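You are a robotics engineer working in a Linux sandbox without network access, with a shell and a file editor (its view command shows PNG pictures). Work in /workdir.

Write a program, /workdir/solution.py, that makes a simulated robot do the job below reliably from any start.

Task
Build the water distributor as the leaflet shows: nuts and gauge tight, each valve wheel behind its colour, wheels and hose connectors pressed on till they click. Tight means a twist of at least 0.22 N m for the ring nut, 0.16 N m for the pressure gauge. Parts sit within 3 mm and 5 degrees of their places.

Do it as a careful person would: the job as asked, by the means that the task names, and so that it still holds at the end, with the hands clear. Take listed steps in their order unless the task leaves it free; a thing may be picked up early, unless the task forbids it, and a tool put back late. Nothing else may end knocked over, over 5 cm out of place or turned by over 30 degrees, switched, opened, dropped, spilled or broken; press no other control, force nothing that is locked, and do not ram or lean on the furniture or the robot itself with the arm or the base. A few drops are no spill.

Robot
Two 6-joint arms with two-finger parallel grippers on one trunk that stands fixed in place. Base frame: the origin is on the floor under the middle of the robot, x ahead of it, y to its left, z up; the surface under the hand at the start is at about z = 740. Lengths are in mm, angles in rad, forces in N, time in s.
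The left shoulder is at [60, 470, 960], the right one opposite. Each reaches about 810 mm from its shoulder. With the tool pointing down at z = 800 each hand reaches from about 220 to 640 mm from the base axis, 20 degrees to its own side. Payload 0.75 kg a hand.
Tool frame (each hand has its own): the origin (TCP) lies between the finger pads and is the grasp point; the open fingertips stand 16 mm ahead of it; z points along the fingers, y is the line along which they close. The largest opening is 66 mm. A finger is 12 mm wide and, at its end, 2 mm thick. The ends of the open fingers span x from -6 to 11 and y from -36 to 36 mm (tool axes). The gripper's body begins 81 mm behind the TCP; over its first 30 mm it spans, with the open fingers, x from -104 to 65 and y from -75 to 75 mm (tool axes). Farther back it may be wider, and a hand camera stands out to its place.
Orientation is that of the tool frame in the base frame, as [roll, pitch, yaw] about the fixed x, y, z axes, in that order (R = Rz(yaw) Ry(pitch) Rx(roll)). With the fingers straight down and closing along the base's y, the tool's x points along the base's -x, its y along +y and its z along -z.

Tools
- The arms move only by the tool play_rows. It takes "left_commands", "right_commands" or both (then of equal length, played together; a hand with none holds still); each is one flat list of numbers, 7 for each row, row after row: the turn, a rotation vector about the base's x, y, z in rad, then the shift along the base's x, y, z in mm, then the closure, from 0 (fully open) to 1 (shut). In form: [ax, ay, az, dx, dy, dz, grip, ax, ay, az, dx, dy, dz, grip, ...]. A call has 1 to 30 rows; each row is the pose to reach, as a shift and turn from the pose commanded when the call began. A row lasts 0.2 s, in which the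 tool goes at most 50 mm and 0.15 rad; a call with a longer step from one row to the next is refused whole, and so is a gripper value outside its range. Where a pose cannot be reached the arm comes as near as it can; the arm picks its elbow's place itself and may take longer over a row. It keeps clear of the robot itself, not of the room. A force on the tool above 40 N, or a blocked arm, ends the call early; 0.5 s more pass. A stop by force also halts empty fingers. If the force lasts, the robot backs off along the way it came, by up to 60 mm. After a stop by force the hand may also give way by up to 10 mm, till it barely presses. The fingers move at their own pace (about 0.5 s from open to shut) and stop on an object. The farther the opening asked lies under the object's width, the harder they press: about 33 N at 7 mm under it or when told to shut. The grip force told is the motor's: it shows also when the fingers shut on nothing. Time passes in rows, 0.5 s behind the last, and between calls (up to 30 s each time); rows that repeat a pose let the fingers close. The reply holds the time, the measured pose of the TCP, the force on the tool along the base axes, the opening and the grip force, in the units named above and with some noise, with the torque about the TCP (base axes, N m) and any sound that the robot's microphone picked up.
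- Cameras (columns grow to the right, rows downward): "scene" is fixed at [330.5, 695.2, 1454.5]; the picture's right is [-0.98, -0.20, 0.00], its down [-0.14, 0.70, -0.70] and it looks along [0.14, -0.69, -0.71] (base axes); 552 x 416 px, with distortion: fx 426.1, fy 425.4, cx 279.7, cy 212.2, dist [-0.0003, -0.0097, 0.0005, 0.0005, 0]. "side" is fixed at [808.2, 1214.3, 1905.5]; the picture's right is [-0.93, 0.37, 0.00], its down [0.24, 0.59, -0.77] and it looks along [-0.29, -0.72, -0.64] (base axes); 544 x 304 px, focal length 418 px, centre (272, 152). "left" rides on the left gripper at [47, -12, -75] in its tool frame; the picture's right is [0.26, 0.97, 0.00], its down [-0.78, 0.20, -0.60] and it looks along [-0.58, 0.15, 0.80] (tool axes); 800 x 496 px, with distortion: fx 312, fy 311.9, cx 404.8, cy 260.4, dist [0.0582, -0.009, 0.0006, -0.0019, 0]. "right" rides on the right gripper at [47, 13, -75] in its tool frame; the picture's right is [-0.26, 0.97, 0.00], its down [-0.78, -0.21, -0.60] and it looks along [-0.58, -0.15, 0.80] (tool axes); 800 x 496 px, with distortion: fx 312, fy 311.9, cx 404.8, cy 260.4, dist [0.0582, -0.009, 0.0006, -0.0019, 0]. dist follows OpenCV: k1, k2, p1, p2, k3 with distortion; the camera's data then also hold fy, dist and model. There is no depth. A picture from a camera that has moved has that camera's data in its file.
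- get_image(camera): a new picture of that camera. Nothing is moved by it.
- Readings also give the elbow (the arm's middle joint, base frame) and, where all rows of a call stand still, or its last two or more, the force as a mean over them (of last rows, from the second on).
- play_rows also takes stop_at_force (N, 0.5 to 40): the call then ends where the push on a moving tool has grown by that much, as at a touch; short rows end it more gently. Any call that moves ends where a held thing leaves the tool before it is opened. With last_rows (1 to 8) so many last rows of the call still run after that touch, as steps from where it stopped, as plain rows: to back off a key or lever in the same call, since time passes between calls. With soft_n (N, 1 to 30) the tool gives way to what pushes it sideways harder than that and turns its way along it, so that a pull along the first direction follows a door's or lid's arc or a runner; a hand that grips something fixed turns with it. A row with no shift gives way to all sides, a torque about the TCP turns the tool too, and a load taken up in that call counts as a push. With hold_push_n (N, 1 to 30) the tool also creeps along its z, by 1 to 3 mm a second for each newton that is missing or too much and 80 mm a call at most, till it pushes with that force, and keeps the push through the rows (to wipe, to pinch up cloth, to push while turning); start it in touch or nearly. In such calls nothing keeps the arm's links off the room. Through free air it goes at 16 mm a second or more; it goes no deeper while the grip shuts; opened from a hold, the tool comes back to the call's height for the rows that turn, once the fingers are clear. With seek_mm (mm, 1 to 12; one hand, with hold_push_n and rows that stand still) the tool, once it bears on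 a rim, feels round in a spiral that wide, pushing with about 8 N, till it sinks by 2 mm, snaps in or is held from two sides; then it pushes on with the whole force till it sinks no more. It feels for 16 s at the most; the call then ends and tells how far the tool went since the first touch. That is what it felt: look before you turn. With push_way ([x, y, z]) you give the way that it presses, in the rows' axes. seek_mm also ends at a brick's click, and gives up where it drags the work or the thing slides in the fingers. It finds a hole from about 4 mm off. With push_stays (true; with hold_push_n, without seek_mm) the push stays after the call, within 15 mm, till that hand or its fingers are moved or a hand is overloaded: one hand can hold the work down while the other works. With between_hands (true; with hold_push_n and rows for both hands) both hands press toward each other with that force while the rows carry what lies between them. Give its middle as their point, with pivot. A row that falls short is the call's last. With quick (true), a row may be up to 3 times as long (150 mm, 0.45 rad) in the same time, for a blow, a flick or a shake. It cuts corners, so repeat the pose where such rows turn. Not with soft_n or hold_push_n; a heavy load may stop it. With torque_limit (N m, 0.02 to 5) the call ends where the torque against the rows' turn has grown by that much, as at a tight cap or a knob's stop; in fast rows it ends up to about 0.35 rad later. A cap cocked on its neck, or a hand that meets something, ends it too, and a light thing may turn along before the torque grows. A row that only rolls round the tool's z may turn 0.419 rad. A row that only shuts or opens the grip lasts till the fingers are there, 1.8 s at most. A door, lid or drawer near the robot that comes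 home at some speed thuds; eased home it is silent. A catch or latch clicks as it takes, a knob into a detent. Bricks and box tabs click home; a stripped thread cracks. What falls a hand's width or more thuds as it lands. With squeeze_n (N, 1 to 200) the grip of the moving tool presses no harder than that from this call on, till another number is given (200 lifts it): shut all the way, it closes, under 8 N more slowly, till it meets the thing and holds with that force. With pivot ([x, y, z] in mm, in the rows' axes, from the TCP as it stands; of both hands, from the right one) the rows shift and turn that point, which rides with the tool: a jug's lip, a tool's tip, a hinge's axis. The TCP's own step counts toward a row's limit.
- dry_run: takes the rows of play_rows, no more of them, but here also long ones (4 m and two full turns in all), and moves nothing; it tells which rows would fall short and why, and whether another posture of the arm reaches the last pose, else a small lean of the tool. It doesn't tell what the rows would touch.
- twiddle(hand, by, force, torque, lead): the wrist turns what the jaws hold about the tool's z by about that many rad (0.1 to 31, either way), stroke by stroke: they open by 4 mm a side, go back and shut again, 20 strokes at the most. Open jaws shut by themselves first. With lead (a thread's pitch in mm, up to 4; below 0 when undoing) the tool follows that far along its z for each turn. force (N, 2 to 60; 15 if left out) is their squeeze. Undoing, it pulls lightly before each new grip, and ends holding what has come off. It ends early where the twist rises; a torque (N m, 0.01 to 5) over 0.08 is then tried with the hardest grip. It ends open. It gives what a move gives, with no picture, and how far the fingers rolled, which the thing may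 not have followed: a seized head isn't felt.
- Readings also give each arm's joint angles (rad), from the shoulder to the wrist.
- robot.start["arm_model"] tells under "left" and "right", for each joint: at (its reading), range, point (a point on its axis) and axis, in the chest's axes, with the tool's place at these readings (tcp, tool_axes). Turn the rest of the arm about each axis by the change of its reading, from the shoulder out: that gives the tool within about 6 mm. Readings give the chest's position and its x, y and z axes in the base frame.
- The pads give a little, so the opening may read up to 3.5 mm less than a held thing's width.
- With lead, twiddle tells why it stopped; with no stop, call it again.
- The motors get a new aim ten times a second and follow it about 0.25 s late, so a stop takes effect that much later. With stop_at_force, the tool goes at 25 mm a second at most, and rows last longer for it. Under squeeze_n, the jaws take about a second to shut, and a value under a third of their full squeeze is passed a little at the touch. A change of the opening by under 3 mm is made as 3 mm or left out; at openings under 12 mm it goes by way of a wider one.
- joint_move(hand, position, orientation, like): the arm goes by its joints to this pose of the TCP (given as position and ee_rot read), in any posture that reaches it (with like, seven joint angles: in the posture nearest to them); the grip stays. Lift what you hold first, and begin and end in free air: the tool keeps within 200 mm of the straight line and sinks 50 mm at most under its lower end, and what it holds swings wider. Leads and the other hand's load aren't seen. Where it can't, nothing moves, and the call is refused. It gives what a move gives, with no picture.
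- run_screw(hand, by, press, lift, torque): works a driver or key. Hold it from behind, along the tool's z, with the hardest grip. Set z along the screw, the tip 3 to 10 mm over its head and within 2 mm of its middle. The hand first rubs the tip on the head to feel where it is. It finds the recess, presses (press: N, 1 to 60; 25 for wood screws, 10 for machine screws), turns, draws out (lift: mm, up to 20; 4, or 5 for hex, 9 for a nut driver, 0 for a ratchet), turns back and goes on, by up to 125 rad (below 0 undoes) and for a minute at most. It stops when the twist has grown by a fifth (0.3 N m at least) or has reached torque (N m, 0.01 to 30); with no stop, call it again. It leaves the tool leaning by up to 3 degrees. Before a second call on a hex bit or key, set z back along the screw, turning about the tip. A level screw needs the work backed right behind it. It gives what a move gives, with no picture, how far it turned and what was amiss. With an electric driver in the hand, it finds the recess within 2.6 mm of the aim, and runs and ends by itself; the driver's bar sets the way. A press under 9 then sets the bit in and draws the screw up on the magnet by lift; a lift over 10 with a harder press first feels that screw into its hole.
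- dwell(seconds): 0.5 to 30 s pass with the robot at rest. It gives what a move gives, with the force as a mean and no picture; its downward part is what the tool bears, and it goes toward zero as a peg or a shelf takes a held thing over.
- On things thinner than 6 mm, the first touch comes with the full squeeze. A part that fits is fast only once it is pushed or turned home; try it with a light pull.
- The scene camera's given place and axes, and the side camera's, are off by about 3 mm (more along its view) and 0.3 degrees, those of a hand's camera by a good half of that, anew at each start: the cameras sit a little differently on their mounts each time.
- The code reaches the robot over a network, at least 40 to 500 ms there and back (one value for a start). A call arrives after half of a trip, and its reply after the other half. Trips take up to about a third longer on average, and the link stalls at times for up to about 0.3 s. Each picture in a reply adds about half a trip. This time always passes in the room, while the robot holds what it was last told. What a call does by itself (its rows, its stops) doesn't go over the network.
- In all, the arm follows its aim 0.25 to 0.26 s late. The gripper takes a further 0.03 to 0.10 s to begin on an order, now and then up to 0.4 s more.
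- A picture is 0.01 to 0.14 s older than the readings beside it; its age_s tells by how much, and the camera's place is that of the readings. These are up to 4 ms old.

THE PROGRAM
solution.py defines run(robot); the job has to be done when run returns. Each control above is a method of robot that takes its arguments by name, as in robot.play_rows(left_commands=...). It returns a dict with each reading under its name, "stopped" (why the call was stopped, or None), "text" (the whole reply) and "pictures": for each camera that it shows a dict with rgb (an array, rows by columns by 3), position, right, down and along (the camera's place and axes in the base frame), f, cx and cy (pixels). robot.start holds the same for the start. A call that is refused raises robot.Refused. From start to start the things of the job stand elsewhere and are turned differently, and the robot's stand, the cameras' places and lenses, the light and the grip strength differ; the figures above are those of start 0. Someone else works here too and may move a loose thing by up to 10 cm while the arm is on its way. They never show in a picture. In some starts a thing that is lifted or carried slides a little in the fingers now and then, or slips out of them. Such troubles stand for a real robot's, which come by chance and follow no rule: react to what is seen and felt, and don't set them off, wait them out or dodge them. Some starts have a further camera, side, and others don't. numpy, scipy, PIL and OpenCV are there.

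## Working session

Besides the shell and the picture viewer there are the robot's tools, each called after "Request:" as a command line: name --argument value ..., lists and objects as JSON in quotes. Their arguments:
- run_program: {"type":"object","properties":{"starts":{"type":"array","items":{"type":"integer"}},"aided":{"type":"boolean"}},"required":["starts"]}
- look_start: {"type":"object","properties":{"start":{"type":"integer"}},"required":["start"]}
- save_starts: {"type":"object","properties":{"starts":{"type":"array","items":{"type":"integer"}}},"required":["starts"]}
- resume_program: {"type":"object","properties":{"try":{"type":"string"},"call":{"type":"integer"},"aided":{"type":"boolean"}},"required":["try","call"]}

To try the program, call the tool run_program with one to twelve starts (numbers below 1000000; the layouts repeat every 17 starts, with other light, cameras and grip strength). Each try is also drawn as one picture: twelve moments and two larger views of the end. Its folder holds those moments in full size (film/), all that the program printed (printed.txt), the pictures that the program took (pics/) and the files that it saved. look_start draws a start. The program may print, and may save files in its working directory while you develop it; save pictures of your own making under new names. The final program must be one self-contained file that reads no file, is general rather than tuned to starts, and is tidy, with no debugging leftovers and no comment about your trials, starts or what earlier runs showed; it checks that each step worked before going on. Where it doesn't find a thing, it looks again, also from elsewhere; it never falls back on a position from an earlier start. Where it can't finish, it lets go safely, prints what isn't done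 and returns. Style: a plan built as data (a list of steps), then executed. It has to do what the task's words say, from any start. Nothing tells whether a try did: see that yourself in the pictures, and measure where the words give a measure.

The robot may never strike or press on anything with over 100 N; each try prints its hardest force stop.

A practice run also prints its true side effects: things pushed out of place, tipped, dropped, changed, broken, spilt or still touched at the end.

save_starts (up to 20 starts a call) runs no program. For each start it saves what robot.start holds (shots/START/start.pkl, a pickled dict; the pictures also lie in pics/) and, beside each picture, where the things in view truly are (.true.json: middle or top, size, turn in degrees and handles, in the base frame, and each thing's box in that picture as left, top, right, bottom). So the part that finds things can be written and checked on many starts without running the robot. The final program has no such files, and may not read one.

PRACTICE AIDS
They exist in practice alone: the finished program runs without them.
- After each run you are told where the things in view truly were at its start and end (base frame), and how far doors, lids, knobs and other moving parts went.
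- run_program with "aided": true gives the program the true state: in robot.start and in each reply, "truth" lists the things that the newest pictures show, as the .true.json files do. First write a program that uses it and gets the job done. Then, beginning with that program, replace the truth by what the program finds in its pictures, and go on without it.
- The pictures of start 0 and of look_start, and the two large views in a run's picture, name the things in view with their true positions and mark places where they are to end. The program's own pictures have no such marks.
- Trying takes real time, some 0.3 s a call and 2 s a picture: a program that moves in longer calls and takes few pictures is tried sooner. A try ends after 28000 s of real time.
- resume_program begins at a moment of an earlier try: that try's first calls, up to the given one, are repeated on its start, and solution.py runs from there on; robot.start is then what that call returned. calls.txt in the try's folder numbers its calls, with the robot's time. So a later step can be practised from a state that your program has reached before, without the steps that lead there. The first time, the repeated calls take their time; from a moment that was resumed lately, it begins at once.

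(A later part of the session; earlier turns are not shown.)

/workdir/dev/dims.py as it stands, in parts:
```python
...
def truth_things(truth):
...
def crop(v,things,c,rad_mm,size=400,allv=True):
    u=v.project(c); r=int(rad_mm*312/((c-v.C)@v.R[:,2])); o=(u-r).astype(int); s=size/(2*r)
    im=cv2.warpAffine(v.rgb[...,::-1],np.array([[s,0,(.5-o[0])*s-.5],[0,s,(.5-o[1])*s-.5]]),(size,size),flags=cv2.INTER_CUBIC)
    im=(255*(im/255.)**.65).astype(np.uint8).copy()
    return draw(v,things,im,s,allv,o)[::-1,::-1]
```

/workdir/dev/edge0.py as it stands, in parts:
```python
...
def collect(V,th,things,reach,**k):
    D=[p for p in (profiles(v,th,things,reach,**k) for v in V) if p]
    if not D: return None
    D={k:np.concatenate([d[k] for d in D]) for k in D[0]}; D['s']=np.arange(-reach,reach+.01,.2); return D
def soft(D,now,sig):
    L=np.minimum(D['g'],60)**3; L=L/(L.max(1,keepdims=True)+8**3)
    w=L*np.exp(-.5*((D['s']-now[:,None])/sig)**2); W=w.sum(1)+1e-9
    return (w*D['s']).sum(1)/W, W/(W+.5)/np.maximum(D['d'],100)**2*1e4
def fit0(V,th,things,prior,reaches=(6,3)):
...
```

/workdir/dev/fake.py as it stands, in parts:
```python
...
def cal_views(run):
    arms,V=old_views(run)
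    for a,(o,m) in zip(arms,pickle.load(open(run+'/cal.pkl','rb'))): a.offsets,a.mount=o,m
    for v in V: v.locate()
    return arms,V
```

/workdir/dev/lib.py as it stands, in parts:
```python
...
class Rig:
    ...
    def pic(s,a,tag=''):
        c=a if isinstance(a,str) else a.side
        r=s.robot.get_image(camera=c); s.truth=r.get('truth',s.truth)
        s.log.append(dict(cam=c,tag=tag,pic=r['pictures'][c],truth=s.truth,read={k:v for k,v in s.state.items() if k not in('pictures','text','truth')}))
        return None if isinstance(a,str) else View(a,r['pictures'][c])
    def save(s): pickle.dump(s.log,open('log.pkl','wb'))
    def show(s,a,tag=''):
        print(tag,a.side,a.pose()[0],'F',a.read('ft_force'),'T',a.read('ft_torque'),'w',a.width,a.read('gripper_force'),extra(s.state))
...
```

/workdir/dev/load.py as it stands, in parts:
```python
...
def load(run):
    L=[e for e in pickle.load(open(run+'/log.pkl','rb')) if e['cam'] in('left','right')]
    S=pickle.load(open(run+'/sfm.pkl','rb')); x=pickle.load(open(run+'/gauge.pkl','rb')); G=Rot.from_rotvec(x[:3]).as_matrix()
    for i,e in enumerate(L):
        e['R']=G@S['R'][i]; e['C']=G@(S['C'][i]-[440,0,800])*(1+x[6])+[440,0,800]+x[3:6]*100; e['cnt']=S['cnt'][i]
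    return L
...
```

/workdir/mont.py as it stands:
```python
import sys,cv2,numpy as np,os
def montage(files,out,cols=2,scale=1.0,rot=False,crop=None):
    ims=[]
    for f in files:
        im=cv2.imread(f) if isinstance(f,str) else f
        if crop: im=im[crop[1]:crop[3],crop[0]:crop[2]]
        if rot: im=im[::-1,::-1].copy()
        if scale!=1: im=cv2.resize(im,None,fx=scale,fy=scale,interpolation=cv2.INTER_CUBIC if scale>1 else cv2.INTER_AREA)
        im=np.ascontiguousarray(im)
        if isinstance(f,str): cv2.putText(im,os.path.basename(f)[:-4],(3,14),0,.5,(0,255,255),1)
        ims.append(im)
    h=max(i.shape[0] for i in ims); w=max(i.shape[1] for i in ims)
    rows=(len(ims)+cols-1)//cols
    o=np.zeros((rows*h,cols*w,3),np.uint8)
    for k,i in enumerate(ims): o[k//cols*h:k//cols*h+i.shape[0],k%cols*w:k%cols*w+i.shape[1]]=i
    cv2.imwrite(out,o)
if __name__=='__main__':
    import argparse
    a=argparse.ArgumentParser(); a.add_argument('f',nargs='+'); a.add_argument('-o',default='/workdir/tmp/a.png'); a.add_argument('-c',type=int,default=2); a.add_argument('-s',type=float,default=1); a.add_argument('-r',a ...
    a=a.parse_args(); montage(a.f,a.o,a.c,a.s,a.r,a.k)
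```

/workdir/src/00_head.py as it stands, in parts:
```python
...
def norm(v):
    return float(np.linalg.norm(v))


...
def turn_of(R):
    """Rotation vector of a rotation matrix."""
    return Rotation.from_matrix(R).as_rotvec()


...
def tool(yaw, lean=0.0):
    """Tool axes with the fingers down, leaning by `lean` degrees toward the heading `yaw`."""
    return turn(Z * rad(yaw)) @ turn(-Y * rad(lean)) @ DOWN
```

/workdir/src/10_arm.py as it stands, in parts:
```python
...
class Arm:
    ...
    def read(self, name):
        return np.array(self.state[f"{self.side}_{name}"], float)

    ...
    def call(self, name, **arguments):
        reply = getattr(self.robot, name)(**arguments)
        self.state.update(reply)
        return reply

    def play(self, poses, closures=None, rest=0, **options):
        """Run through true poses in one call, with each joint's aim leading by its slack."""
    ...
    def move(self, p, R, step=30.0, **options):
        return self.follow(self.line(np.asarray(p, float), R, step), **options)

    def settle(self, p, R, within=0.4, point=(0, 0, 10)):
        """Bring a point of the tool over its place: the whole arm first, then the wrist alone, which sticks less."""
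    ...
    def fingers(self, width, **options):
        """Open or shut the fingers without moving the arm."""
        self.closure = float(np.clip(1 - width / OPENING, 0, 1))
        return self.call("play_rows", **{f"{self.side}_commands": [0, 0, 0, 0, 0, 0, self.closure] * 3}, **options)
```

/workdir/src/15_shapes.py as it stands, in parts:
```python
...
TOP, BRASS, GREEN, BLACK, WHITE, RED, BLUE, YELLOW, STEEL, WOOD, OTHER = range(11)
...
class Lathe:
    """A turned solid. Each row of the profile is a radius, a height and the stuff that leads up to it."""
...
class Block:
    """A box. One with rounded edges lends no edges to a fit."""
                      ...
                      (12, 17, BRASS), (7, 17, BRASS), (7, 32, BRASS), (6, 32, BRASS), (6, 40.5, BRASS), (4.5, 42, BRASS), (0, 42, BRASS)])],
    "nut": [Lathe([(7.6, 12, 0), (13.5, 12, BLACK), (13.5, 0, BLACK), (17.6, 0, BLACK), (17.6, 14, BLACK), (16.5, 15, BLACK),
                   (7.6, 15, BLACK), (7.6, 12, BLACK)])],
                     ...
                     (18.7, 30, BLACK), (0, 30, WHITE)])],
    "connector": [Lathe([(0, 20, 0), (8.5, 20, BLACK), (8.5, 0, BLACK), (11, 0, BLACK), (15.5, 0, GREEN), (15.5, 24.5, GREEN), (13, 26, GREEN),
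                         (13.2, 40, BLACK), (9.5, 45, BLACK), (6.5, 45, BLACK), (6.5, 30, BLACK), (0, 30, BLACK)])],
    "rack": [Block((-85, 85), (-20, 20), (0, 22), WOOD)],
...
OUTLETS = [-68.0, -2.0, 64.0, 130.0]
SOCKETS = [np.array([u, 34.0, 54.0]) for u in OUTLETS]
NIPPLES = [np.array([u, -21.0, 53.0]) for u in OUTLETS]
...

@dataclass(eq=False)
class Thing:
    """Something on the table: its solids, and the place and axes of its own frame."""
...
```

View /workdir/tmp/a.png

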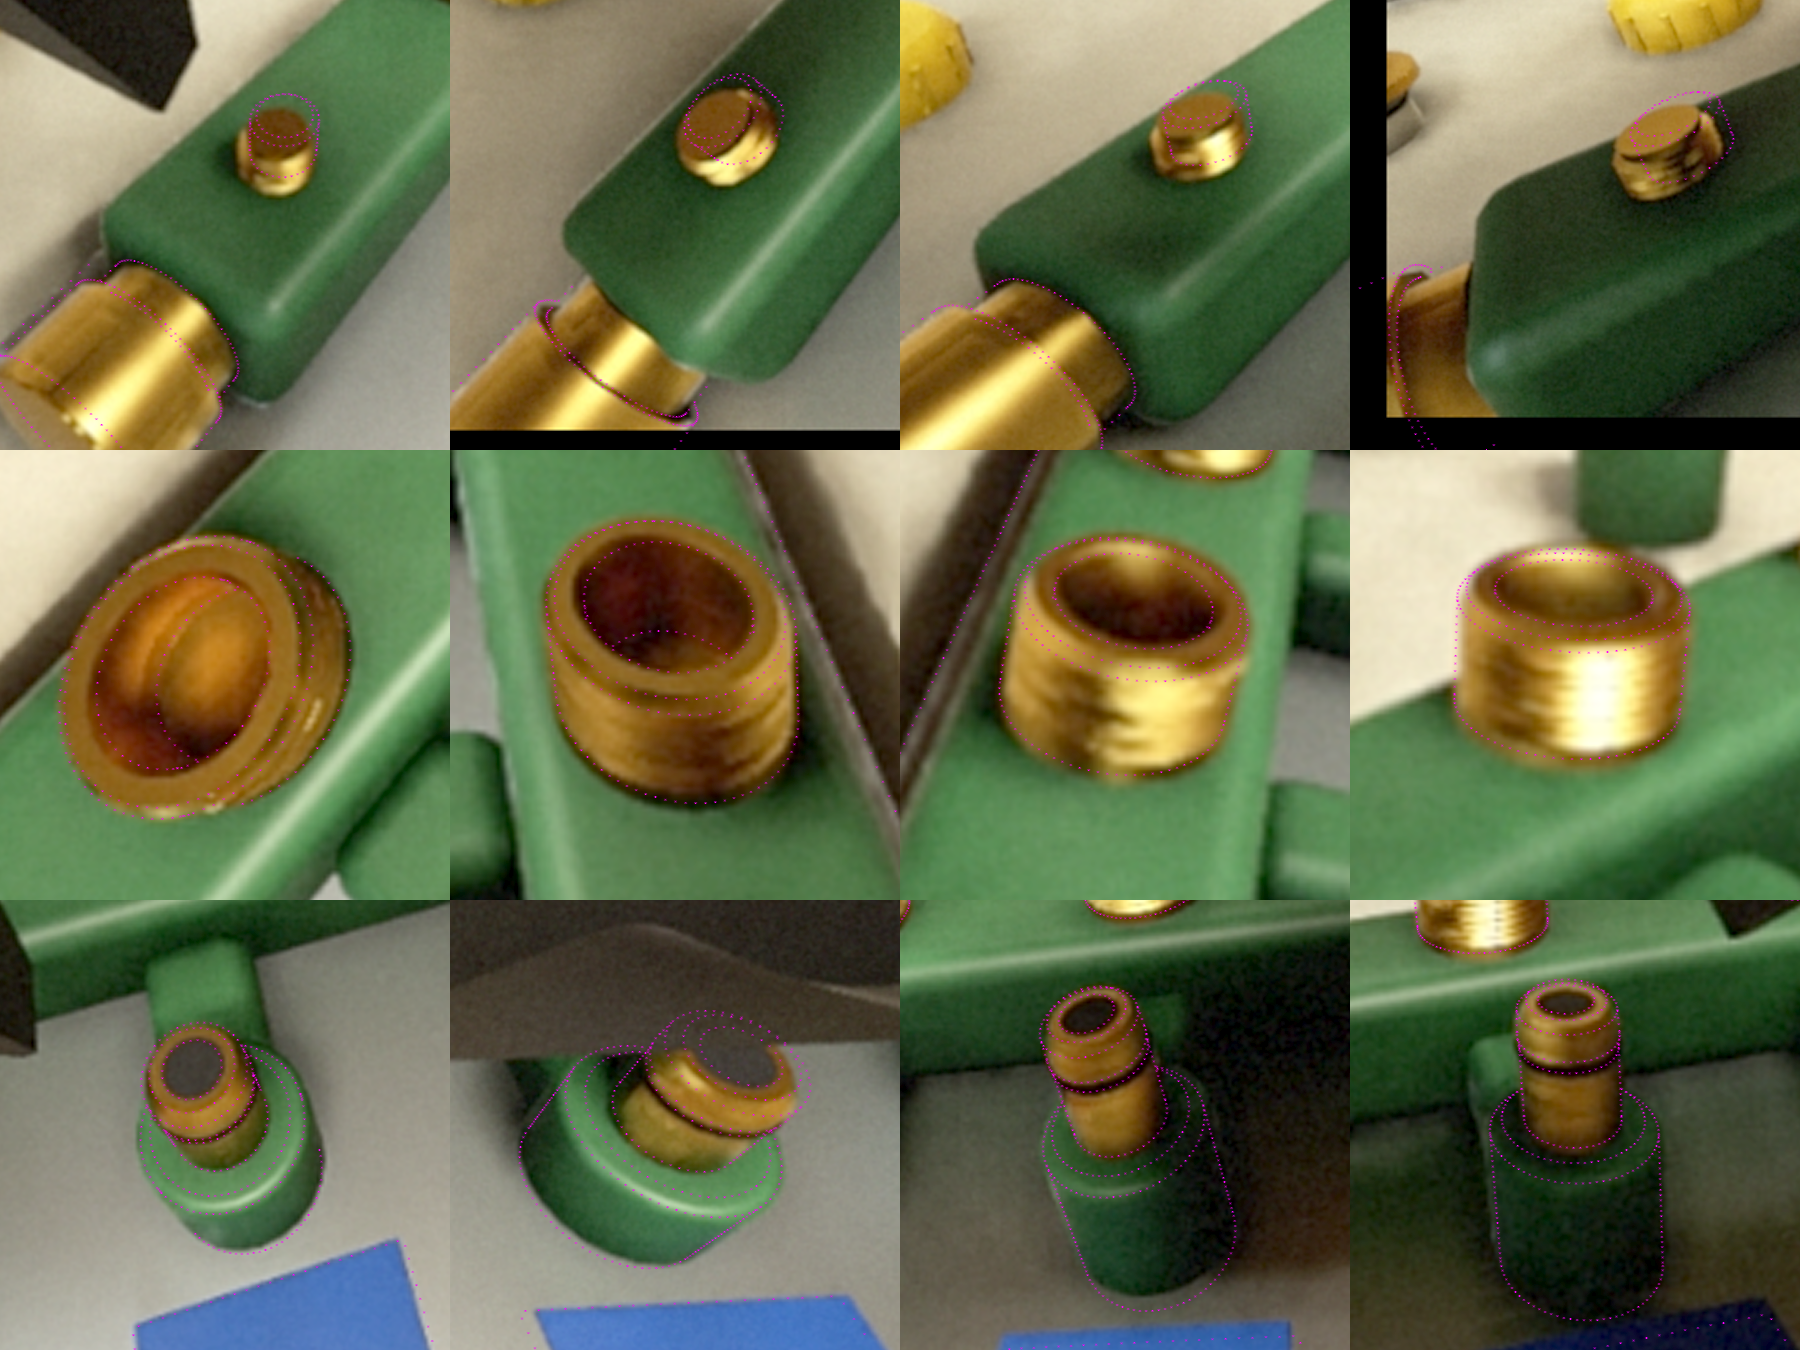

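```bash
cd /workdir && cat > dev/refine.py <<'EOF'
from edge0 import *
import json
def setup(run):
    arms,V=cal_views(run); n=int(run.split('start')[1])%17
    tr=json.load(open(f'/workdir/shots/{n}/pics/000_scene.true.json'))['things']
    T=truth_things(tr)
    fit0(V,T[0],T,[9,9,3,.01,.01,.03])
    for th in T[1:]: fit0(V,th,T,[9,9,3,1e-4,1e-4,1e-4])
    return V,T
def solid_fit(D,th,i,shift=True):
    k=D['sid']==i; d={a:(b[k] if a!='s' else b) for a,b in D.items()}; S=th.solids[i]; m=d['m']@th.R
    if isinstance(S,Block):
        J=np.c_[m*(np.abs(d['Pl']-S.low)<1e-6),m*(np.abs(d['Pl']-S.high)<1e-6)]
        if S.high[2]-S.low[2]<1: J[:,5]+=J[:,2]; J[:,2]=0
    else:
        p=(d['Pl']-S.at)@S.R; ml=m@S.R; r=np.hypot(p[:,0],p[:,1]); rz=np.c_[r,p[:,2]]; K=np.c_[S.r,S.z]; W=np.zeros((len(p),len(K)))
        best=np.full(len(p),9.)
        for j in range(len(K)-1):
            e=K[j+1]-K[j]; t=np.clip((rz-K[j])@e/(e@e),0,1); ds=np.linalg.norm(rz-K[j]-t[:,None]*e,axis=1); b=ds<best-1e-6
            W[b]=0; W[b,j]=1-t[b]; W[b,j+1]=t[b]; best=np.minimum(best,ds)
        J=np.c_[m[:,:2]*shift,W*((ml[:,:2]*p[:,:2]).sum(1)/np.maximum(r,1e-6))[:,None],W*ml[:,2:]]
    x=np.zeros(J.shape[1])
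    for sig in np.geomspace(2,.5,20):
        t,w=soft(d,J@x,sig); x=np.linalg.solve((J.T*w)@J+np.eye(len(x))*.3,(J.T*w)@t)
    if isinstance(S,Block): print('  block',S.low+x[:3],S.high+x[3:],k.sum())
    else:
        n=len(S.r); print('  lathe at',S.at+[*x[:2],0],' '.join('(%.1f,%.1f)'%(a,b) for a,b in zip(S.r+x[2:2+n],S.z+x[2+n:])),k.sum())
if __name__=='__main__':
  for run in sys.argv[1:]:
    V,T=setup(run); print(run,T[0].p)
    D=collect(V,T[0],T,4.5,allv=True)
    for i in range(len(T[0].solids)):
        if (D['sid']==i).sum()>30: solid_fit(D,T[0],i)
    for th in T[1:]:
        D=collect(V,th,T,3)
        if D and len(D['P'])>500: print(th.kind,th.p[2],end=''); solid_fit(D,th,0)
EOF
python dev/refine.py runs/004_start5 runs/004_start14
```

```text
runs/004_start5 [443.95  48.77 740.72]
  block [-171.8   -61.51    6.61] [176.24  61.41   8.57] 6248
  block [-164.18  -44.67    5.  ] [-97.7  -14.51   8.8 ] 1449
  lathe at [-158.16   33.58   23.  ] (11.6,-0.4) (14.1,5.7) (14.3,5.7) (14.0,21.2) (0.0,20.0) 1974
  lathe at [-133.9   33.7   49. ] (5.9,-9.6) (5.3,-2.3) (5.2,-2.3) (0.0,0.0) 1574
  lathe at [-67.77  34.44  54.  ] (12.9,-13.8) (12.4,-0.8) (10.6,1.2) (10.5,1.2) (7.8,-15.5) (0.0,-14.0) 6333
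  lathe at [-67.87 -20.6   53.  ] (13.5,-44.5) (13.7,-23.1) (13.6,-23.2) (7.6,-22.2) (7.5,-7.9) (7.8,-7.0) (4.6,-0.5) (4.5,-0.7) (4.5,-0.8) (0.0,0.0) 9645
  block [-89.84 -58.59   5.  ] [-45.8  -39.65   8.92] 1488
  lathe at [-2.01 34.87 54.  ] (12.9,-13.9) (10.7,0.8) (10.6,0.9) (10.6,0.9) (6.7,-16.4) (0.0,-14.0) 8094
  lathe at [ -1.94 -20.59  53.  ] (13.5,-44.4) (13.6,-22.9) (13.5,-23.1) (7.5,-22.2) (7.7,-6.7) (8.0,-6.3) (4.8,-0.2) (4.5,-0.4) (4.6,-0.4) (0.0,0.0) 11932
  block [-23.85 -58.59   5.  ] [ 20.2  -39.59   9.11] 1735
  lathe at [64.45 34.95 54.  ] (13.2,-13.9) (10.7,0.7) (10.7,0.8) (10.7,0.8) (6.9,-17.1) (0.0,-14.0) 7466
  lathe at [ 63.94 -20.67  53.  ] (13.5,-44.2) (13.6,-22.7) (13.5,-22.8) (7.4,-22.1) (7.4,-7.1) (7.8,-6.4) (4.5,-0.4) (4.5,-0.4) (4.5,-0.5) (0.0,0.0) 10418
  block [ 42.03 -58.79   5.  ] [ 86.11 -39.59   9.52] 1434
  lathe at [130.62  34.71  54.  ] (13.5,-13.2) (12.0,-0.5) (11.1,0.7) (11.0,0.8) (7.4,-15.8) (0.0,-14.0) 5014
  lathe at [129.97 -20.78  53.  ] (13.4,-44.4) (13.6,-22.5) (13.6,-22.5) (7.0,-22.2) (7.2,-7.8) (7.9,-6.4) (4.6,-0.5) (4.6,-0.5) (4.6,-0.5) (0.0,0.0) 6860
  block [107.88 -61.6    5.  ] [152.11 -39.61   9.39] 898
insert 741.6349991584648  lathe at [0.02 0.04 0.  ] (0.0,-0.0) (6.9,-0.3) (7.9,0.5) (7.7,8.6) (8.3,9.2) (8.0,14.0) (11.4,13.9) (11.8,17.5) (6.8,17.0) (6.8,32.1) (6.0,32.0) (5.6,40.6) (4.7,41.9) (0.0,42.0) 4017
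insert 741.5958612815508  lathe at [-0.09 -0.03  0.  ] (0.0,0.0) (6.7,-0.3) (7.8,0.9) (7.8,8.5) (8.5,9.6) (8.0,14.0) (11.7,14.5) (11.7,17.4) (6.9,17.0) (6.8,32.0) (6.1,32.0) (5.6,40.5) (4.5,42.0) (0.0,42.0) 891
nut 741.4651186864594  lathe at [ 0.04 -0.03  0.  ] (7.9,13.7) (13.5,12.0) (11.9,-1.4) (17.8,0.4) (17.8,13.5) (16.5,14.7) (7.5,15.1) (7.5,12.0) 2469
nut 741.3004051306681  lathe at [0.01 0.07 0.  ] (8.1,12.3) (13.5,12.0) (15.4,1.2) (18.1,0.7) (17.7,13.7) (16.4,14.8) (7.4,15.3) (7.5,12.0) 1539
nut 741.4739295827089  lathe at [-0.06 -0.07  0.  ] (7.8,12.1) (13.5,12.0) (14.0,0.4) (17.6,0.5) (17.7,13.5) (16.4,14.9) (7.6,15.0) (7.5,12.0) 952
nut 741.2586790704055  lathe at [-0.01  0.01  0.  ] (8.1,12.4) (13.5,12.0) (13.8,0.2) (17.7,0.2) (17.7,13.6) (16.4,14.9) (7.6,15.0) (7.6,12.0) 551
connector 742.0629609207722  lathe at [0.05 0.13 0.  ] (0.0,20.0) (8.5,20.0) (8.5,0.0) (11.0,0.0) (15.5,0.3) (15.7,24.1) (14.7,26.9) (13.6,39.5) (10.6,44.6) (6.5,45.0) (6.5,30.0) (0.0,30.0) 3045
runs/004_start14 [445.56 -37.43 741.28]
  block [-172.22  -61.53    7.02] [176.49  61.39   8.44] 5856
  block [-164.38  -44.66    5.  ] [-97.78 -14.28   8.94] 1590
  lathe at [-158.35   33.97   23.  ] (11.5,-0.5) (14.1,5.7) (14.3,5.7) (14.0,21.4) (0.0,20.0) 2702
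  lathe at [-134.11   33.93   49.  ] (5.9,-9.4) (5.3,-2.2) (5.1,-2.2) (0.0,0.0) 2041
  lathe at [-67.98  33.56  54.  ] (13.0,-12.7) (12.5,-0.3) (12.4,-0.1) (12.2,0.1) (7.2,-16.4) (0.0,-14.0) 7133
  lathe at [-68.03 -20.59  53.  ] (13.7,-44.3) (13.7,-23.1) (13.5,-23.2) (7.5,-22.4) (7.6,-7.4) (7.8,-6.9) (4.8,-0.5) (4.6,-0.8) (4.6,-0.8) (0.0,0.0) 10592
  block [-89.99 -58.58   5.  ] [-45.96 -39.58   8.98] 1399
  lathe at [-1.83 33.35 54.  ] (13.1,-12.5) (12.4,0.2) (12.3,0.3) (12.2,0.3) (9.0,-15.5) (0.0,-14.0) 7992
  lathe at [ -1.99 -20.62  53.  ] (13.6,-44.2) (13.7,-22.9) (13.5,-23.1) (7.6,-22.1) (7.7,-6.7) (8.0,-6.3) (4.9,-0.3) (4.6,-0.5) (4.6,-0.6) (0.0,0.0) 11995
  block [-23.99 -58.8    5.  ] [ 20.17 -39.62   9.1 ] 1613
  lathe at [64.18 34.49 54.  ] (12.9,-13.7) (12.1,0.0) (10.6,1.2) (10.5,1.3) (8.1,-16.4) (0.0,-14.0) 7142
  lathe at [ 64.01 -20.6   53.  ] (13.6,-44.1) (13.7,-22.8) (13.5,-22.9) (7.6,-22.0) (7.6,-6.6) (7.9,-6.3) (4.7,-0.4) (4.6,-0.5) (4.6,-0.6) (0.0,0.0) 10081
  block [ 41.99 -60.69   5.  ] [ 86.12 -39.57   9.42] 1387
  lathe at [130.18  33.5   54.  ] (12.9,-12.7) (12.9,-0.3) (12.8,-0.1) (12.5,0.2) (8.5,-15.7) (0.0,-14.0) 4305
  lathe at [129.99 -20.63  53.  ] (13.5,-44.5) (13.6,-22.5) (13.5,-22.5) (7.4,-22.1) (7.4,-6.9) (7.9,-6.3) (4.6,-0.5) (4.6,-0.5) (4.5,-0.6) (0.0,0.0) 6144
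  block [107.98 -61.48   5.  ] [152.11 -39.57   9.37] 904
insert 741.8345113973008  lathe at [0.21 0.12 0.  ] (0.0,-0.0) (6.9,-0.3) (8.0,0.7) (7.5,8.6) (8.4,9.6) (8.0,14.0) (11.3,13.9) (12.0,17.4) (7.0,17.0) (6.8,32.0) (6.0,32.0) (5.7,40.6) (4.6,42.2) (0.0,42.0) 1040
insert 742.1751705332229  lathe at [ 0.06 -0.07  0.  ] (0.0,-0.0) (7.2,-0.6) (7.9,0.2) (7.3,8.9) (8.0,10.6) (8.0,14.0) (11.3,13.9) (11.9,17.2) (7.1,17.0) (6.6,31.9) (6.0,32.0) (5.6,40.5) (4.5,42.0) (0.0,42.0) 733
insert 742.4370487488654  lathe at [ 0.08 -0.08  0.  ] (0.0,-0.0) (8.0,-1.5) (7.9,0.4) (7.9,10.2) (8.2,10.8) (8.0,14.0) (11.5,13.8) (12.0,17.1) (7.2,17.0) (6.5,31.9) (6.3,32.0) (5.4,40.6) (4.4,41.9) (0.0,42.0) 1635
nut 741.9166359588063  lathe at [ 0.04 -0.04  0.  ] (8.0,12.6) (13.5,12.0) (12.2,-1.3) (18.1,0.8) (17.7,13.7) (16.4,15.0) (7.5,15.2) (7.5,12.0) 1474
nut 742.1728725846167  lathe at [-0. -0.  0.] (7.9,13.2) (13.5,12.0) (15.0,0.7) (17.9,0.6) (17.6,13.6) (16.4,14.9) (7.7,15.0) (7.6,12.0) 1707
nut 741.8660724171842  lathe at [-0.04  0.    0.  ] (7.8,12.1) (13.5,12.0) (13.9,0.3) (17.6,0.3) (17.7,13.7) (16.4,15.0) (7.5,14.9) (7.5,12.0) 629
blue wheel 741.3571520345969  lathe at [ 0.16 -0.02  0.  ] (0.0,10.0) (6.5,10.0) (6.5,0.0) (16.5,0.4) (16.7,13.1) (13.7,17.5) (0.0,17.5) 560
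yellow wheel 741.7264744590399  lathe at [-0.02 -0.09  0.  ] (0.0,10.0) (6.5,10.0) (6.5,0.0) (16.7,0.3) (16.8,13.1) (13.7,17.4) (0.0,17.5) 1256
connector 743.1771326922674  lathe at [0.56 0.19 0.  ] (0.0,20.0) (8.5,20.0) (8.5,0.0) (11.0,0.0) (15.8,-0.1) (15.8,24.0) (14.0,25.9) (13.7,39.3) (10.0,44.7) (6.5,45.0) (6.5,30.0) (0.0,30.0) 1100
```

```bash
cd /workdir && python - <<'EOF'
s=open('src/15_shapes.py').read()
a=s.index('SOCKETS = '); b=s.index('@dataclass')
s=s[:a]+'''SOCKETS = [np.array([u, 34.2, 54.0]) for u in OUTLETS]
NIPPLES = [np.array([u, -20.7, 52.0]) for u in OUTLETS]
STUD = np.array([-134.0, 34.2, 46.0])


def distributor_shape(tags):
    solids = [Block((-172, 176.5), (-61.5, 61.5), (0, 8), STEEL), Block((-158, 160), (16.5, 52), (8, 39.5), GREEN, False),
              Block((-164.3, -97.7), (-44.7, -14.4), (8, 8.2), WHITE),
              Lathe([(11.6, 0, 0), (11.6, 5.7, BRASS), (14.1, 5.7, BRASS), (14.1, 21.2, BRASS), (0, 21.2, BRASS)], (-158, 34.2, 22.5), -X),
              Lathe([(6, -7, 0), (6, -1, BRASS), (5.2, 0, BRASS), (0, 0, BRASS)], STUD)]
    for u, socket, nipple, tag in zip(OUTLETS, SOCKETS, NIPPLES, tags):
        solids += [Lathe([(13, -14.5, 0), (13, -1, BRASS), (12, 0, BRASS), (9.2, 0, BRASS), (9.2, -16, BRASS), (0, -16, BRASS)], socket),
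                   Lathe([(13.6, -44, 0), (13.6, -23.5, GREEN), (12, -22, GREEN), (7.5, -22, GREEN), (7.5, -8, BRASS), (7.9, -6, BLACK),
                          (7.5, -2, BRASS), (6, 0, BRASS), (4.5, 0, BRASS), (0, 0, BLACK)], nipple),
                   Block((u - 9, u + 9), (-15, 18), (8, 26), GREEN, False), Block((u - 22, u + 22), (-58.6, -39.6), (8, 8.2), tag)]
    return solids


'''+s[b:]
s=s.replace('(15.5, 0, GREEN), (15.5, 24.5, GREEN), (13, 26, GREEN),','(15.8, 0, GREEN), (15.8, 24.7, GREEN), (13.8, 26.3, GREEN),').replace('(13.2, 40, BLACK), (9.5, 45, BLACK)','(13.7, 40, BLACK), (10.3, 45, BLACK)')
s=s.replace('(17.6, 0, BLACK), (17.6, 14, BLACK)','(17.8, 0, BLACK), (17.8, 13.7, BLACK)')
open('src/15_shapes.py','w').write(s)
EOF
python dev/refine.py runs/004_start5 | head -9
cat > tmp/t4.py <<'EOF'
import sys; sys.path.insert(0,'/workdir/dev')
from refine import *
for r in ('runs/004_start5','runs/004_start14'):
    V,T=setup(r); pickle.dump([(t.kind,t.p,t.R) for t in T],open(r+'/things.pkl','wb'))
    for t in T: print(t.kind,t.p,np.degrees(turn_of(t.R)))
EOF
python tmp/t4.py
```

```text
runs/004_start5 [443.88  48.66 741.21]
  block [-171.91  -61.45    6.73] [175.93  61.51   8.23] 6223
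  block [-164.04  -44.67    8.  ] [-97.8  -14.5    8.59] 1399
  lathe at [-158.12   33.7    22.5 ] (11.7,-0.4) (13.9,5.9) (14.3,5.8) (14.0,21.4) (0.0,21.2) 1715
  lathe at [-134.06   33.77   46.  ] (5.8,-7.2) (5.6,0.3) (5.5,0.3) (0.0,0.0) 1602
  lathe at [-67.85  34.82  54.  ] (13.0,-14.3) (11.5,-0.2) (10.6,0.5) (10.6,0.5) (8.5,-17.1) (0.0,-16.0) 6371
  lathe at [-67.91 -20.47  52.  ] (13.8,-43.6) (13.7,-22.6) (13.7,-22.6) (7.6,-21.7) (7.4,-7.8) (7.7,-6.7) (5.0,0.5) (4.5,-0.1) (4.5,-0.2) (0.0,0.0) 9967
  block [-89.92 -58.51   8.  ] [-45.91 -39.6    8.57] 1407
  lathe at [-2.07 35.01 54.  ] (12.8,-14.5) (10.6,0.3) (10.6,0.3) (10.6,0.3) (6.9,-18.0) (0.0,-16.0) 8102
distributor [443.88  48.66 741.21] [  0.22  -0.07 -90.74]
insert [429. 484. 740.] [ 0.  0. 47.]
insert [567.17  26.73 741.64] [ -0.  -0. 123.]
insert [262.86 235.42 742.85] [  0.   0. 138.]
insert [424.38 264.31 741.6 ] [-0. -0. 41.]
nut [312.67  19.33 741.54] [-0. -0. 46.]
nut [296.63 -44.94 741.37] [  0.  -0. -83.]
nut [ 400.84 -171.47  741.36] [   0.    0. -109.]
nut [ 305.79 -140.53  741.22] [  0.  -0. -57.]
gauge [293.75 317.62 740.18] [ -0.   0. -59.]
red wheel [496.8  389.24 741.35] [ -0.   0. -59.]
blue wheel [369.55 305.28 741.03] [-0.  0.  6.]
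yellow wheel [516.58 289.09 741.27] [  -0.   -0. -117.]
white wheel [304.41 390.81 739.99] [ -0.  -0. -74.]
connector [550.46 -65.89 741.85] [  0.  -0. -85.]
connector [ 363.65 -293.44  741.61] [ -0.   0. -74.]
distributor [445.49 -37.52 741.81] [  0.16  -0.24 -92.02]
insert [287. 305. 740.] [  -0.   -0. -157.]
insert [586.18 144.22 741.83] [ -0.   0. 153.]
insert [275.7   65.67 742.18] [-0. -0. 13.]
insert [266.13   2.41 742.44] [-0. -0. 44.]
nut [284.12 -74.76 741.99] [-0. -0. 29.]
nut [ 335.34 -152.11  742.22] [  0.  -0. -77.]
nut [ 329.23 -222.02  741.86] [  0.   0. -90.]
nut [ 331.6  -277.42  741.55] [  0.   0. -99.]
gauge [314.29 230.94 740.56] [ -0.   0. 155.]
red wheel [550.21 202.97 741.29] [ -0.   0. -77.]
blue wheel [419.94 206.96 741.36] [  -0.   -0. -104.]
yellow wheel [592.13  82.76 741.73] [ -0.   0. -85.]
white wheel [475.21 295.72 741.14] [  -0.   -0. -125.]
connector [ 396.63 -256.89  742.35] [  0.  -0. -84.]
```

```bash
cd /workdir && cat >> dev/lib.py <<'EOF'
def load_things(run):
    return [Thing(k,p,R,distributor_shape([RED,BLUE,YELLOW,WHITE]) if k=='distributor' else None) for k,p,R in pickle.load(open(run+'/things.pkl','rb'))]
def rows(*steps): return [float(v) for s in steps for v in s]
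EOF
cat > solution.py <<'EOF'
import sys; sys.path.insert(0,'/workdir/dev')
from lib import *
def run(robot):
    G=Rig(robot,'/workdir/runs/004_start5/cal.pkl'); L,R=G.arms
    T=load_things('/workdir/runs/004_start5'); D=T[0]
    R.move([400,-100,900],tool(60,30)); R.move([420,10,850],tool(65,55))
    def pick(A,c,h,Tl,w):
        p=np.array([c[0],c[1],741.3+h])-Tl[:,0]*2.6
        A.fingers(w+24); A.move(p+[0,0,50],Tl); A.settle(p+[0,0,50],Tl); G.show(A,'above'); print('  want',p+[0,0,50]); G.pic(A,'above')
        A.move(p,Tl,step=15); G.show(A,'down'); A.settle(p,Tl); G.show(A,'settled'); print('  want',p)
        A.fingers(0); G.show(A,'grip'); G.pic(A,'grip'); A.move(np.r_[p[:2],860],Tl); G.show(A,'lift'); G.pic(A,'lift')
    def over(A,c,h,Tl):
        p=c+[0,0,h]-Tl[:,0]*2.6
        A.move(p+[0,0,30],Tl); A.move(p,Tl,step=15); G.show(A,'over'); A.settle(p,Tl); G.show(A,'settled'); print('  want',p); G.pic(A,'over'); G.pic(R,'over'); return p
    Tl=tool(-20)
    pick(L,T[4].p,36,Tl,14)
    p=over(L,D.at(SOCKETS[0]),36+4,Tl)
    for k in range(5):
        L.play([(p-[0,0,5*k+2.5],Tl),(p-[0,0,5*k+5],Tl)],rest=2); G.show(L,'push%d'%k)
    G.pic(R,'in'); L.fingers(40); G.show(L,'open'); L.move(p+[0,0,50],Tl); G.pic(R,'in'); G.pic(L,'in')
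    R.move([420,-130,900],tool(65,40))
    Tl=tool(-40)
    L.move([380,80,880],Tl)
    pick(L,T[5].p,19,Tl,36)
    L.move([460,116,880],Tl); R.move([420,10,850],tool(65,55))
    Tl=tool(-20)
    p=over(L,D.at(SOCKETS[0]),28+19+4,Tl)
    for k in range(8):
        L.play([(p-[0,0,5*k+2.5],Tl),(p-[0,0,5*k+5],Tl)],rest=2); G.show(L,'push%d'%k)
    G.pic(R,'nut'); G.pic(L,'nut')
    G.save()
    for k in range(2):
        L.call('twiddle',hand='left',by=6.0,force=15,torque=0.3,lead=3); G.show(L,'twiddle'); G.pic(R,'tw')
    G.save()
EOF
```

```text
(no output)
```

Request:
run_program --starts '[5]' --aided true

```text
start 5: the program ran to its end; ended at 283 s after 96 calls; force stops 0; side effects: none; picture: runs/010_start5/film.png
truly, at the start (base frame, mm): water distributor middle [444.0, 48.0, 767.0], turned -91.0 degrees; valve insert middle [429.0, 484.0, 761.0], turned 47.0 degrees; valve insert middle [567.0, 24.0, 761.0], turned 123.0 degrees; valve insert middle [265.0, 235.0, 761.0], turned 138.0 degrees; valve insert middle [427.0, 263.0, 761.0], turned 41.0 degrees; ring nut middle [313.0, 19.0, 747.0], turned 46.0 degrees; ring nut middle [296.0, -45.0, 747.0], turned -83.0 degrees; ring nut middle [399.0, -173.0, 747.0], turned -109.0 degrees; ring nut middle [305.0, -141.0, 747.0], turned -57.0 degrees; pressure gauge middle [298.0, 315.0, 755.0], turned -59.0 degrees; red valve wheel middle [500.0, 386.0, 749.0], turned -59.0 degrees; blue valve wheel middle [373.0, 304.0, 749.0], turned 6.0 degrees; yellow valve wheel middle [519.0, 287.0, 749.0], turned -117.0 degrees; white valve wheel middle [309.0, 389.0, 749.0], turned -74.0 degrees; hose connector middle [550.0, -69.0, 762.0], turned -85.0 degrees; hose connector middle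 [361.0, -295.0, 762.0], turned -74.0 degrees
truly, at the end (base frame, mm): water distributor middle [444.0, 48.0, 767.0], turned -91.0 degrees; valve insert middle [429.0, 484.0, 761.0], turned 47.0 degrees; valve insert middle [567.0, 24.0, 761.0], turned 123.0 degrees; valve insert middle [265.0, 235.0, 761.0], turned 138.0 degrees; valve insert middle [518.0, 269.0, 750.0], turned 172.0 degrees; ring nut middle [479.0, 114.0, 797.0], turned -116.0 degrees; ring nut middle [399.0, -173.0, 747.0], turned -109.0 degrees; ring nut middle [305.0, -141.0, 747.0], turned -57.0 degrees; pressure gauge middle [298.0, 315.0, 755.0], turned -59.0 degrees; red valve wheel middle [500.0, 386.0, 749.0], turned -59.0 degrees; blue valve wheel middle [373.0, 304.0, 749.0], turned 6.0 degrees; yellow valve wheel middle [501.0, 301.0, 749.0], turned -125.0 degrees; white valve wheel middle [309.0, 389.0, 749.0], turned -74.0 degrees; hose connector middle [550.0, -69.0, 762.0], turned -85.0 degrees; hose connector middle [361.0, -295.0, 762.0], turned -74.0 degrees; hose connector middle [599.0, -158.0, 762.0], turned -92.0 degrees
```

```bash
cd /workdir && cat runs/010_start5/out.txt | cut -c1-330; ls runs/010_start5/pics/*.png | xargs -n1 basename | tr '\n' ' '; python mont.py -r -c 4 -s 0.55 $(ls runs/010_start5/pics/*.png | tail -n +5)
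```

```text
above left [427.13 263.36 826.44] F [-2.4  2.1  0. ] T [-0.08 -0.01  0.02] w 38.1 0.1 
  want [426.83 263.42 827.3 ]
down left [427.98 263.49 779.81] F [-0.2  0.3  2.2] T [ 0.04  0.02 -0.06] w 38.1 0.1 
settled left [426.01 263.77 776.85] F [-2.8  1.1  2.3] T [ 0.01 -0.05 -0.02] w 38.1 0.0 
  want [426.83 263.42 777.3 ]
grip left [425.87 264.13 776.87] F [-1.9  0.9  1.7] T [-0.06  0.04  0.03] w 12.7 32.9 
lift left [426.08 263.71 855.77] F [ 0.3 -0.4 -4.4] T [-0.02 -0.05  0.06] w 12.7 33.0 
over left [482.64 114.7  838.44] F [ 0.6 -0.5  2. ] T [ 0.05 -0.01 -0.06] w 12.7 33.0 
settled left [480.63 116.48 836.96] F [-3.4  4.  -2.3] T [-0.02 -0.06 -0.03] w 12.7 32.8 
  want [481.23 115.23 835.43]
push0 left [482.74 114.33 830.74] F [0.7 1.4 4.9] T [-0.04 -0.08 -0.06] w 12.7 33.2 
push1 left [481.41 115.1  830.68] F [-0.8  1.4  4.6] T [ 0.05  0.12 -0.04] w 12.7 32.6 
push2 left [482.54 114.44 830.52] F [-5.4  5.4 13.8] T [0.15 0.23 0.02] w 12.7 33.3 
push3 left [484.61 112.92 829.4 ] F [-5.6  5.7 23.3] T [0.41 0.32 0.08] w 12.7 32.8 
push4 left [485.59 111.88 829.24] F [-11.1  10.4  34.3] T [0.43 0.53 0.09] w 12.7 33.2 
open left [481.75 101.87 829.5 ] F [-9.2  6.4 32.3] T [0.55 0.16 0.2 ] w 39.7 0.1 
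above left [314.82  17.58 810.24] F [-2.5  4.1  0.9] T [-0.02 -0.09 -0.05] w 59.8 0.0 
  want [314.66  17.66 810.3 ]
down left [315.21  16.5  763.07] F [ 0.4 -0.8  1.1] T [ 0.07  0.   -0.08] w 59.8 0.1 
settled left [314.67  17.84 759.24] F [-2.7  3.5  2.1] T [0.07 0.03 0.04] w 59.8 0.1 
  want [314.66  17.66 760.3 ]
grip left [315.71  15.96 759.11] F [-0.2 -1.7  1.1] T [0.03 0.01 0.06] w 34.7 32.6 
lift left [314.08  18.65 853.76] F [ 0.6 -0.8 -3.2] T [-0.05 -0.01 -0.03] w 34.7 32.8 
over left [481.96 114.51 848.13] F [ 0.5 -0.9  1.2] T [0.05 0.03 0.03] w 34.7 33.1 
settled left [481.76 115.19 844.45] F [ 2.2 -2.6  1.3] T [-0.06 -0.05 -0.03] w 34.7 32.8 
  want [481.23 115.23 846.43]
push0 left [480.71 116.19 839.77] F [ 2.  -1.3  2. ] T [0.01 0.04 0.04] w 34.7 32.9 
push1 left [478.07 116.3  833.65] F [-3.5  3.3  1.6] T [ 0.07 -0.01  0.06] w 34.7 33.6 
push2 left [483.16 114.8  832.51] F [ 0.  -1.2  1.7] T [0.02 0.06 0.02] w 34.7 33.5 
push3 left [479.06 116.37 824.72] F [-5.4  4.1  1.8] T [ 0.   -0.05 -0.02] w 34.7 32.7 
push4 left [483.09 114.28 824.44] F [ 0.9 -1.3  2.5] T [0.01 0.05 0.04] w 34.7 33.5 
push5 left [480.54 114.41 816.64] F [-0.7 -0.5  2.5] T [0.07 0.04 0.  ] w 34.7 32.6 
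push6 left [481.44 115.48 813.56] F [ 1.2 -1.6  6.2] T [0.01 0.13 0.06] w 34.7 33.0 
push7 left [481.5  115.18 809.56] F [ 2.1 -2.  12.9] T [0.22 0.27 0.02] w 34.7 32.8 
twiddle left [487.85 121.1  795.99] F [ 7.9 -2.5  4.9] T [-0.11  0.1  -0.03] w 65.4 0.1 fingers rolled: 3.019 | strokes: 5
twiddle left [485.76 115.16 803.52] F [-1.   1.7  0.8] T [-0.02 -0.07  0.07] w 65.7 0.1 fingers rolled: 0.052 | strokes: 3
000_left.png 000_right.png 000_scene.png 000_side.png 016_left.png 030_left.png 033_left.png 047_left.png 048_right.png 056_right.png 060_right.png 061_left.png 076_left.png 086_left.png 089_left.png 102_left.png 104_right.png 114_right.png 116_left.png 119_right.png 122_right.png 
```

View /workdir/tmp/a.png

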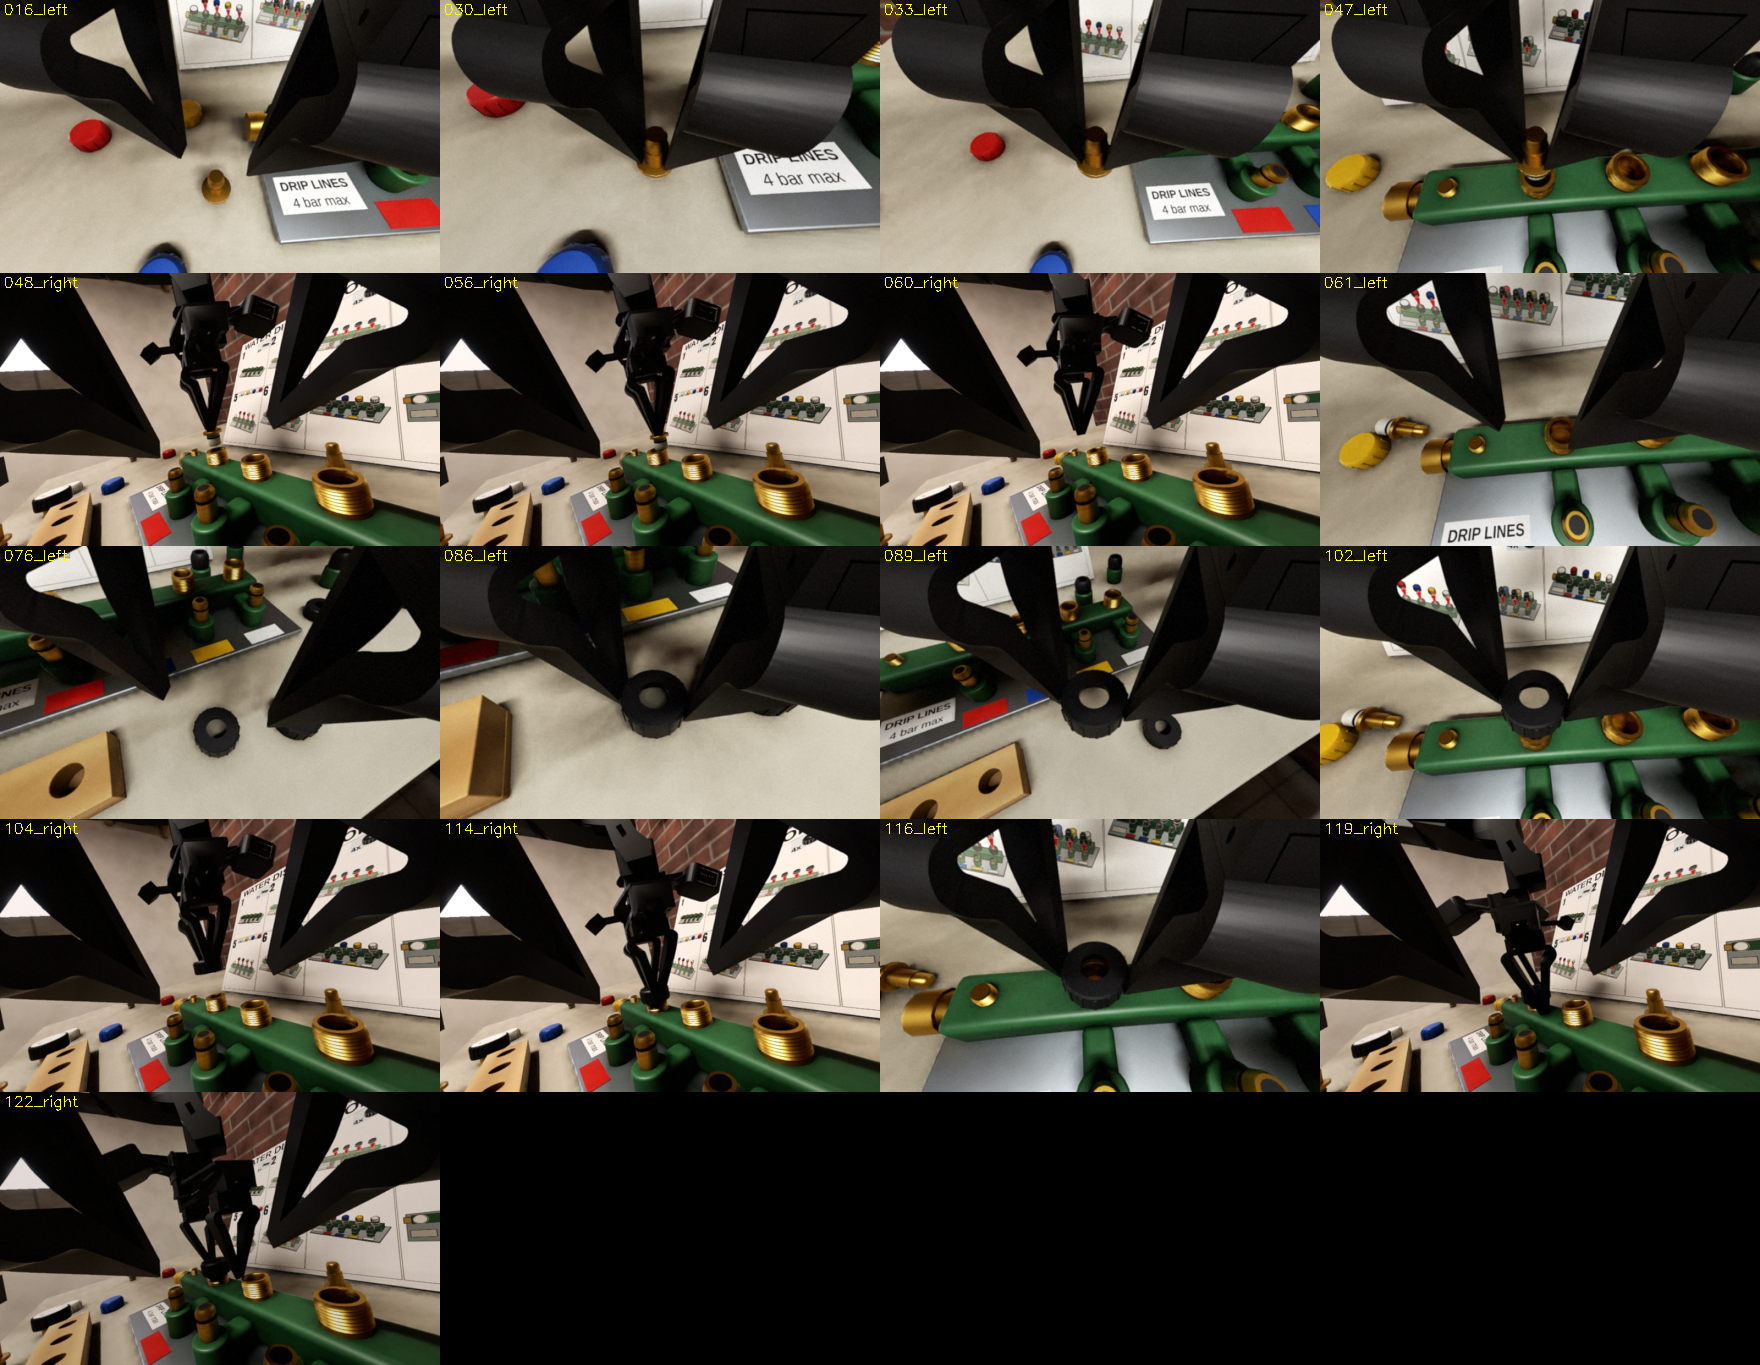

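```bash
cd /workdir && cat > tmp/t5.py <<'EOF'
import sys; sys.path.insert(0,'/workdir/dev')
from edge0 import *
arms,V=cal_views('runs/010_start5'); T=load_things('runs/004_start5'); D=T[0]
for i,v in enumerate(V): print(i,v.arm.side,v.tag,v.p,v.width)
ims=[]
def held(v,kind,h): return Thing(kind,v.p+v.tool@[2.6,0,h],v.tool@DOWN)
for i,j,kind,h in ((1,1,'insert',35.5),(2,2,'insert',35.5),(3,3,'insert',35.5),(4,3,'insert',35.5),(10,10,'nut',18),(11,11,'nut',18),(12,11,'nut',18),(14,14,'nut',18)):
    th=held(V[j],kind,h); ims.append(crop(V[i],[th,D],th.middle,32,450))
montage(ims,'tmp/a.png',4)
EOF
python tmp/t5.py
```

```text
0 left above [427.13 263.36 826.44] 38.1
1 left grip [425.87 264.13 776.87] 12.7
2 left lift [426.08 263.71 855.77] 12.7
3 left over [480.63 116.48 836.96] 12.7
4 right over [419.62   7.52 845.51] 66.0
5 right in [419.53   7.61 845.51] 66.0
6 right in [419.43   7.7  845.51] 66.0
7 left in [473.69 133.05 834.97] 39.7
8 left above [314.82  17.58 810.24] 59.8
9 left grip [315.71  15.96 759.11] 34.7
10 left lift [314.08  18.65 853.76] 34.7
11 left over [481.76 115.19 844.45] 34.7
12 right over [419.54   7.86 845.51] 66.0
13 right nut [419.35   8.05 845.51] 66.0
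14 left nut [481.5  115.18 809.56] 34.7
15 right tw [418.6    8.15 845.23] 66.0
16 right tw [418.68   8.15 845.31] 66.0
```

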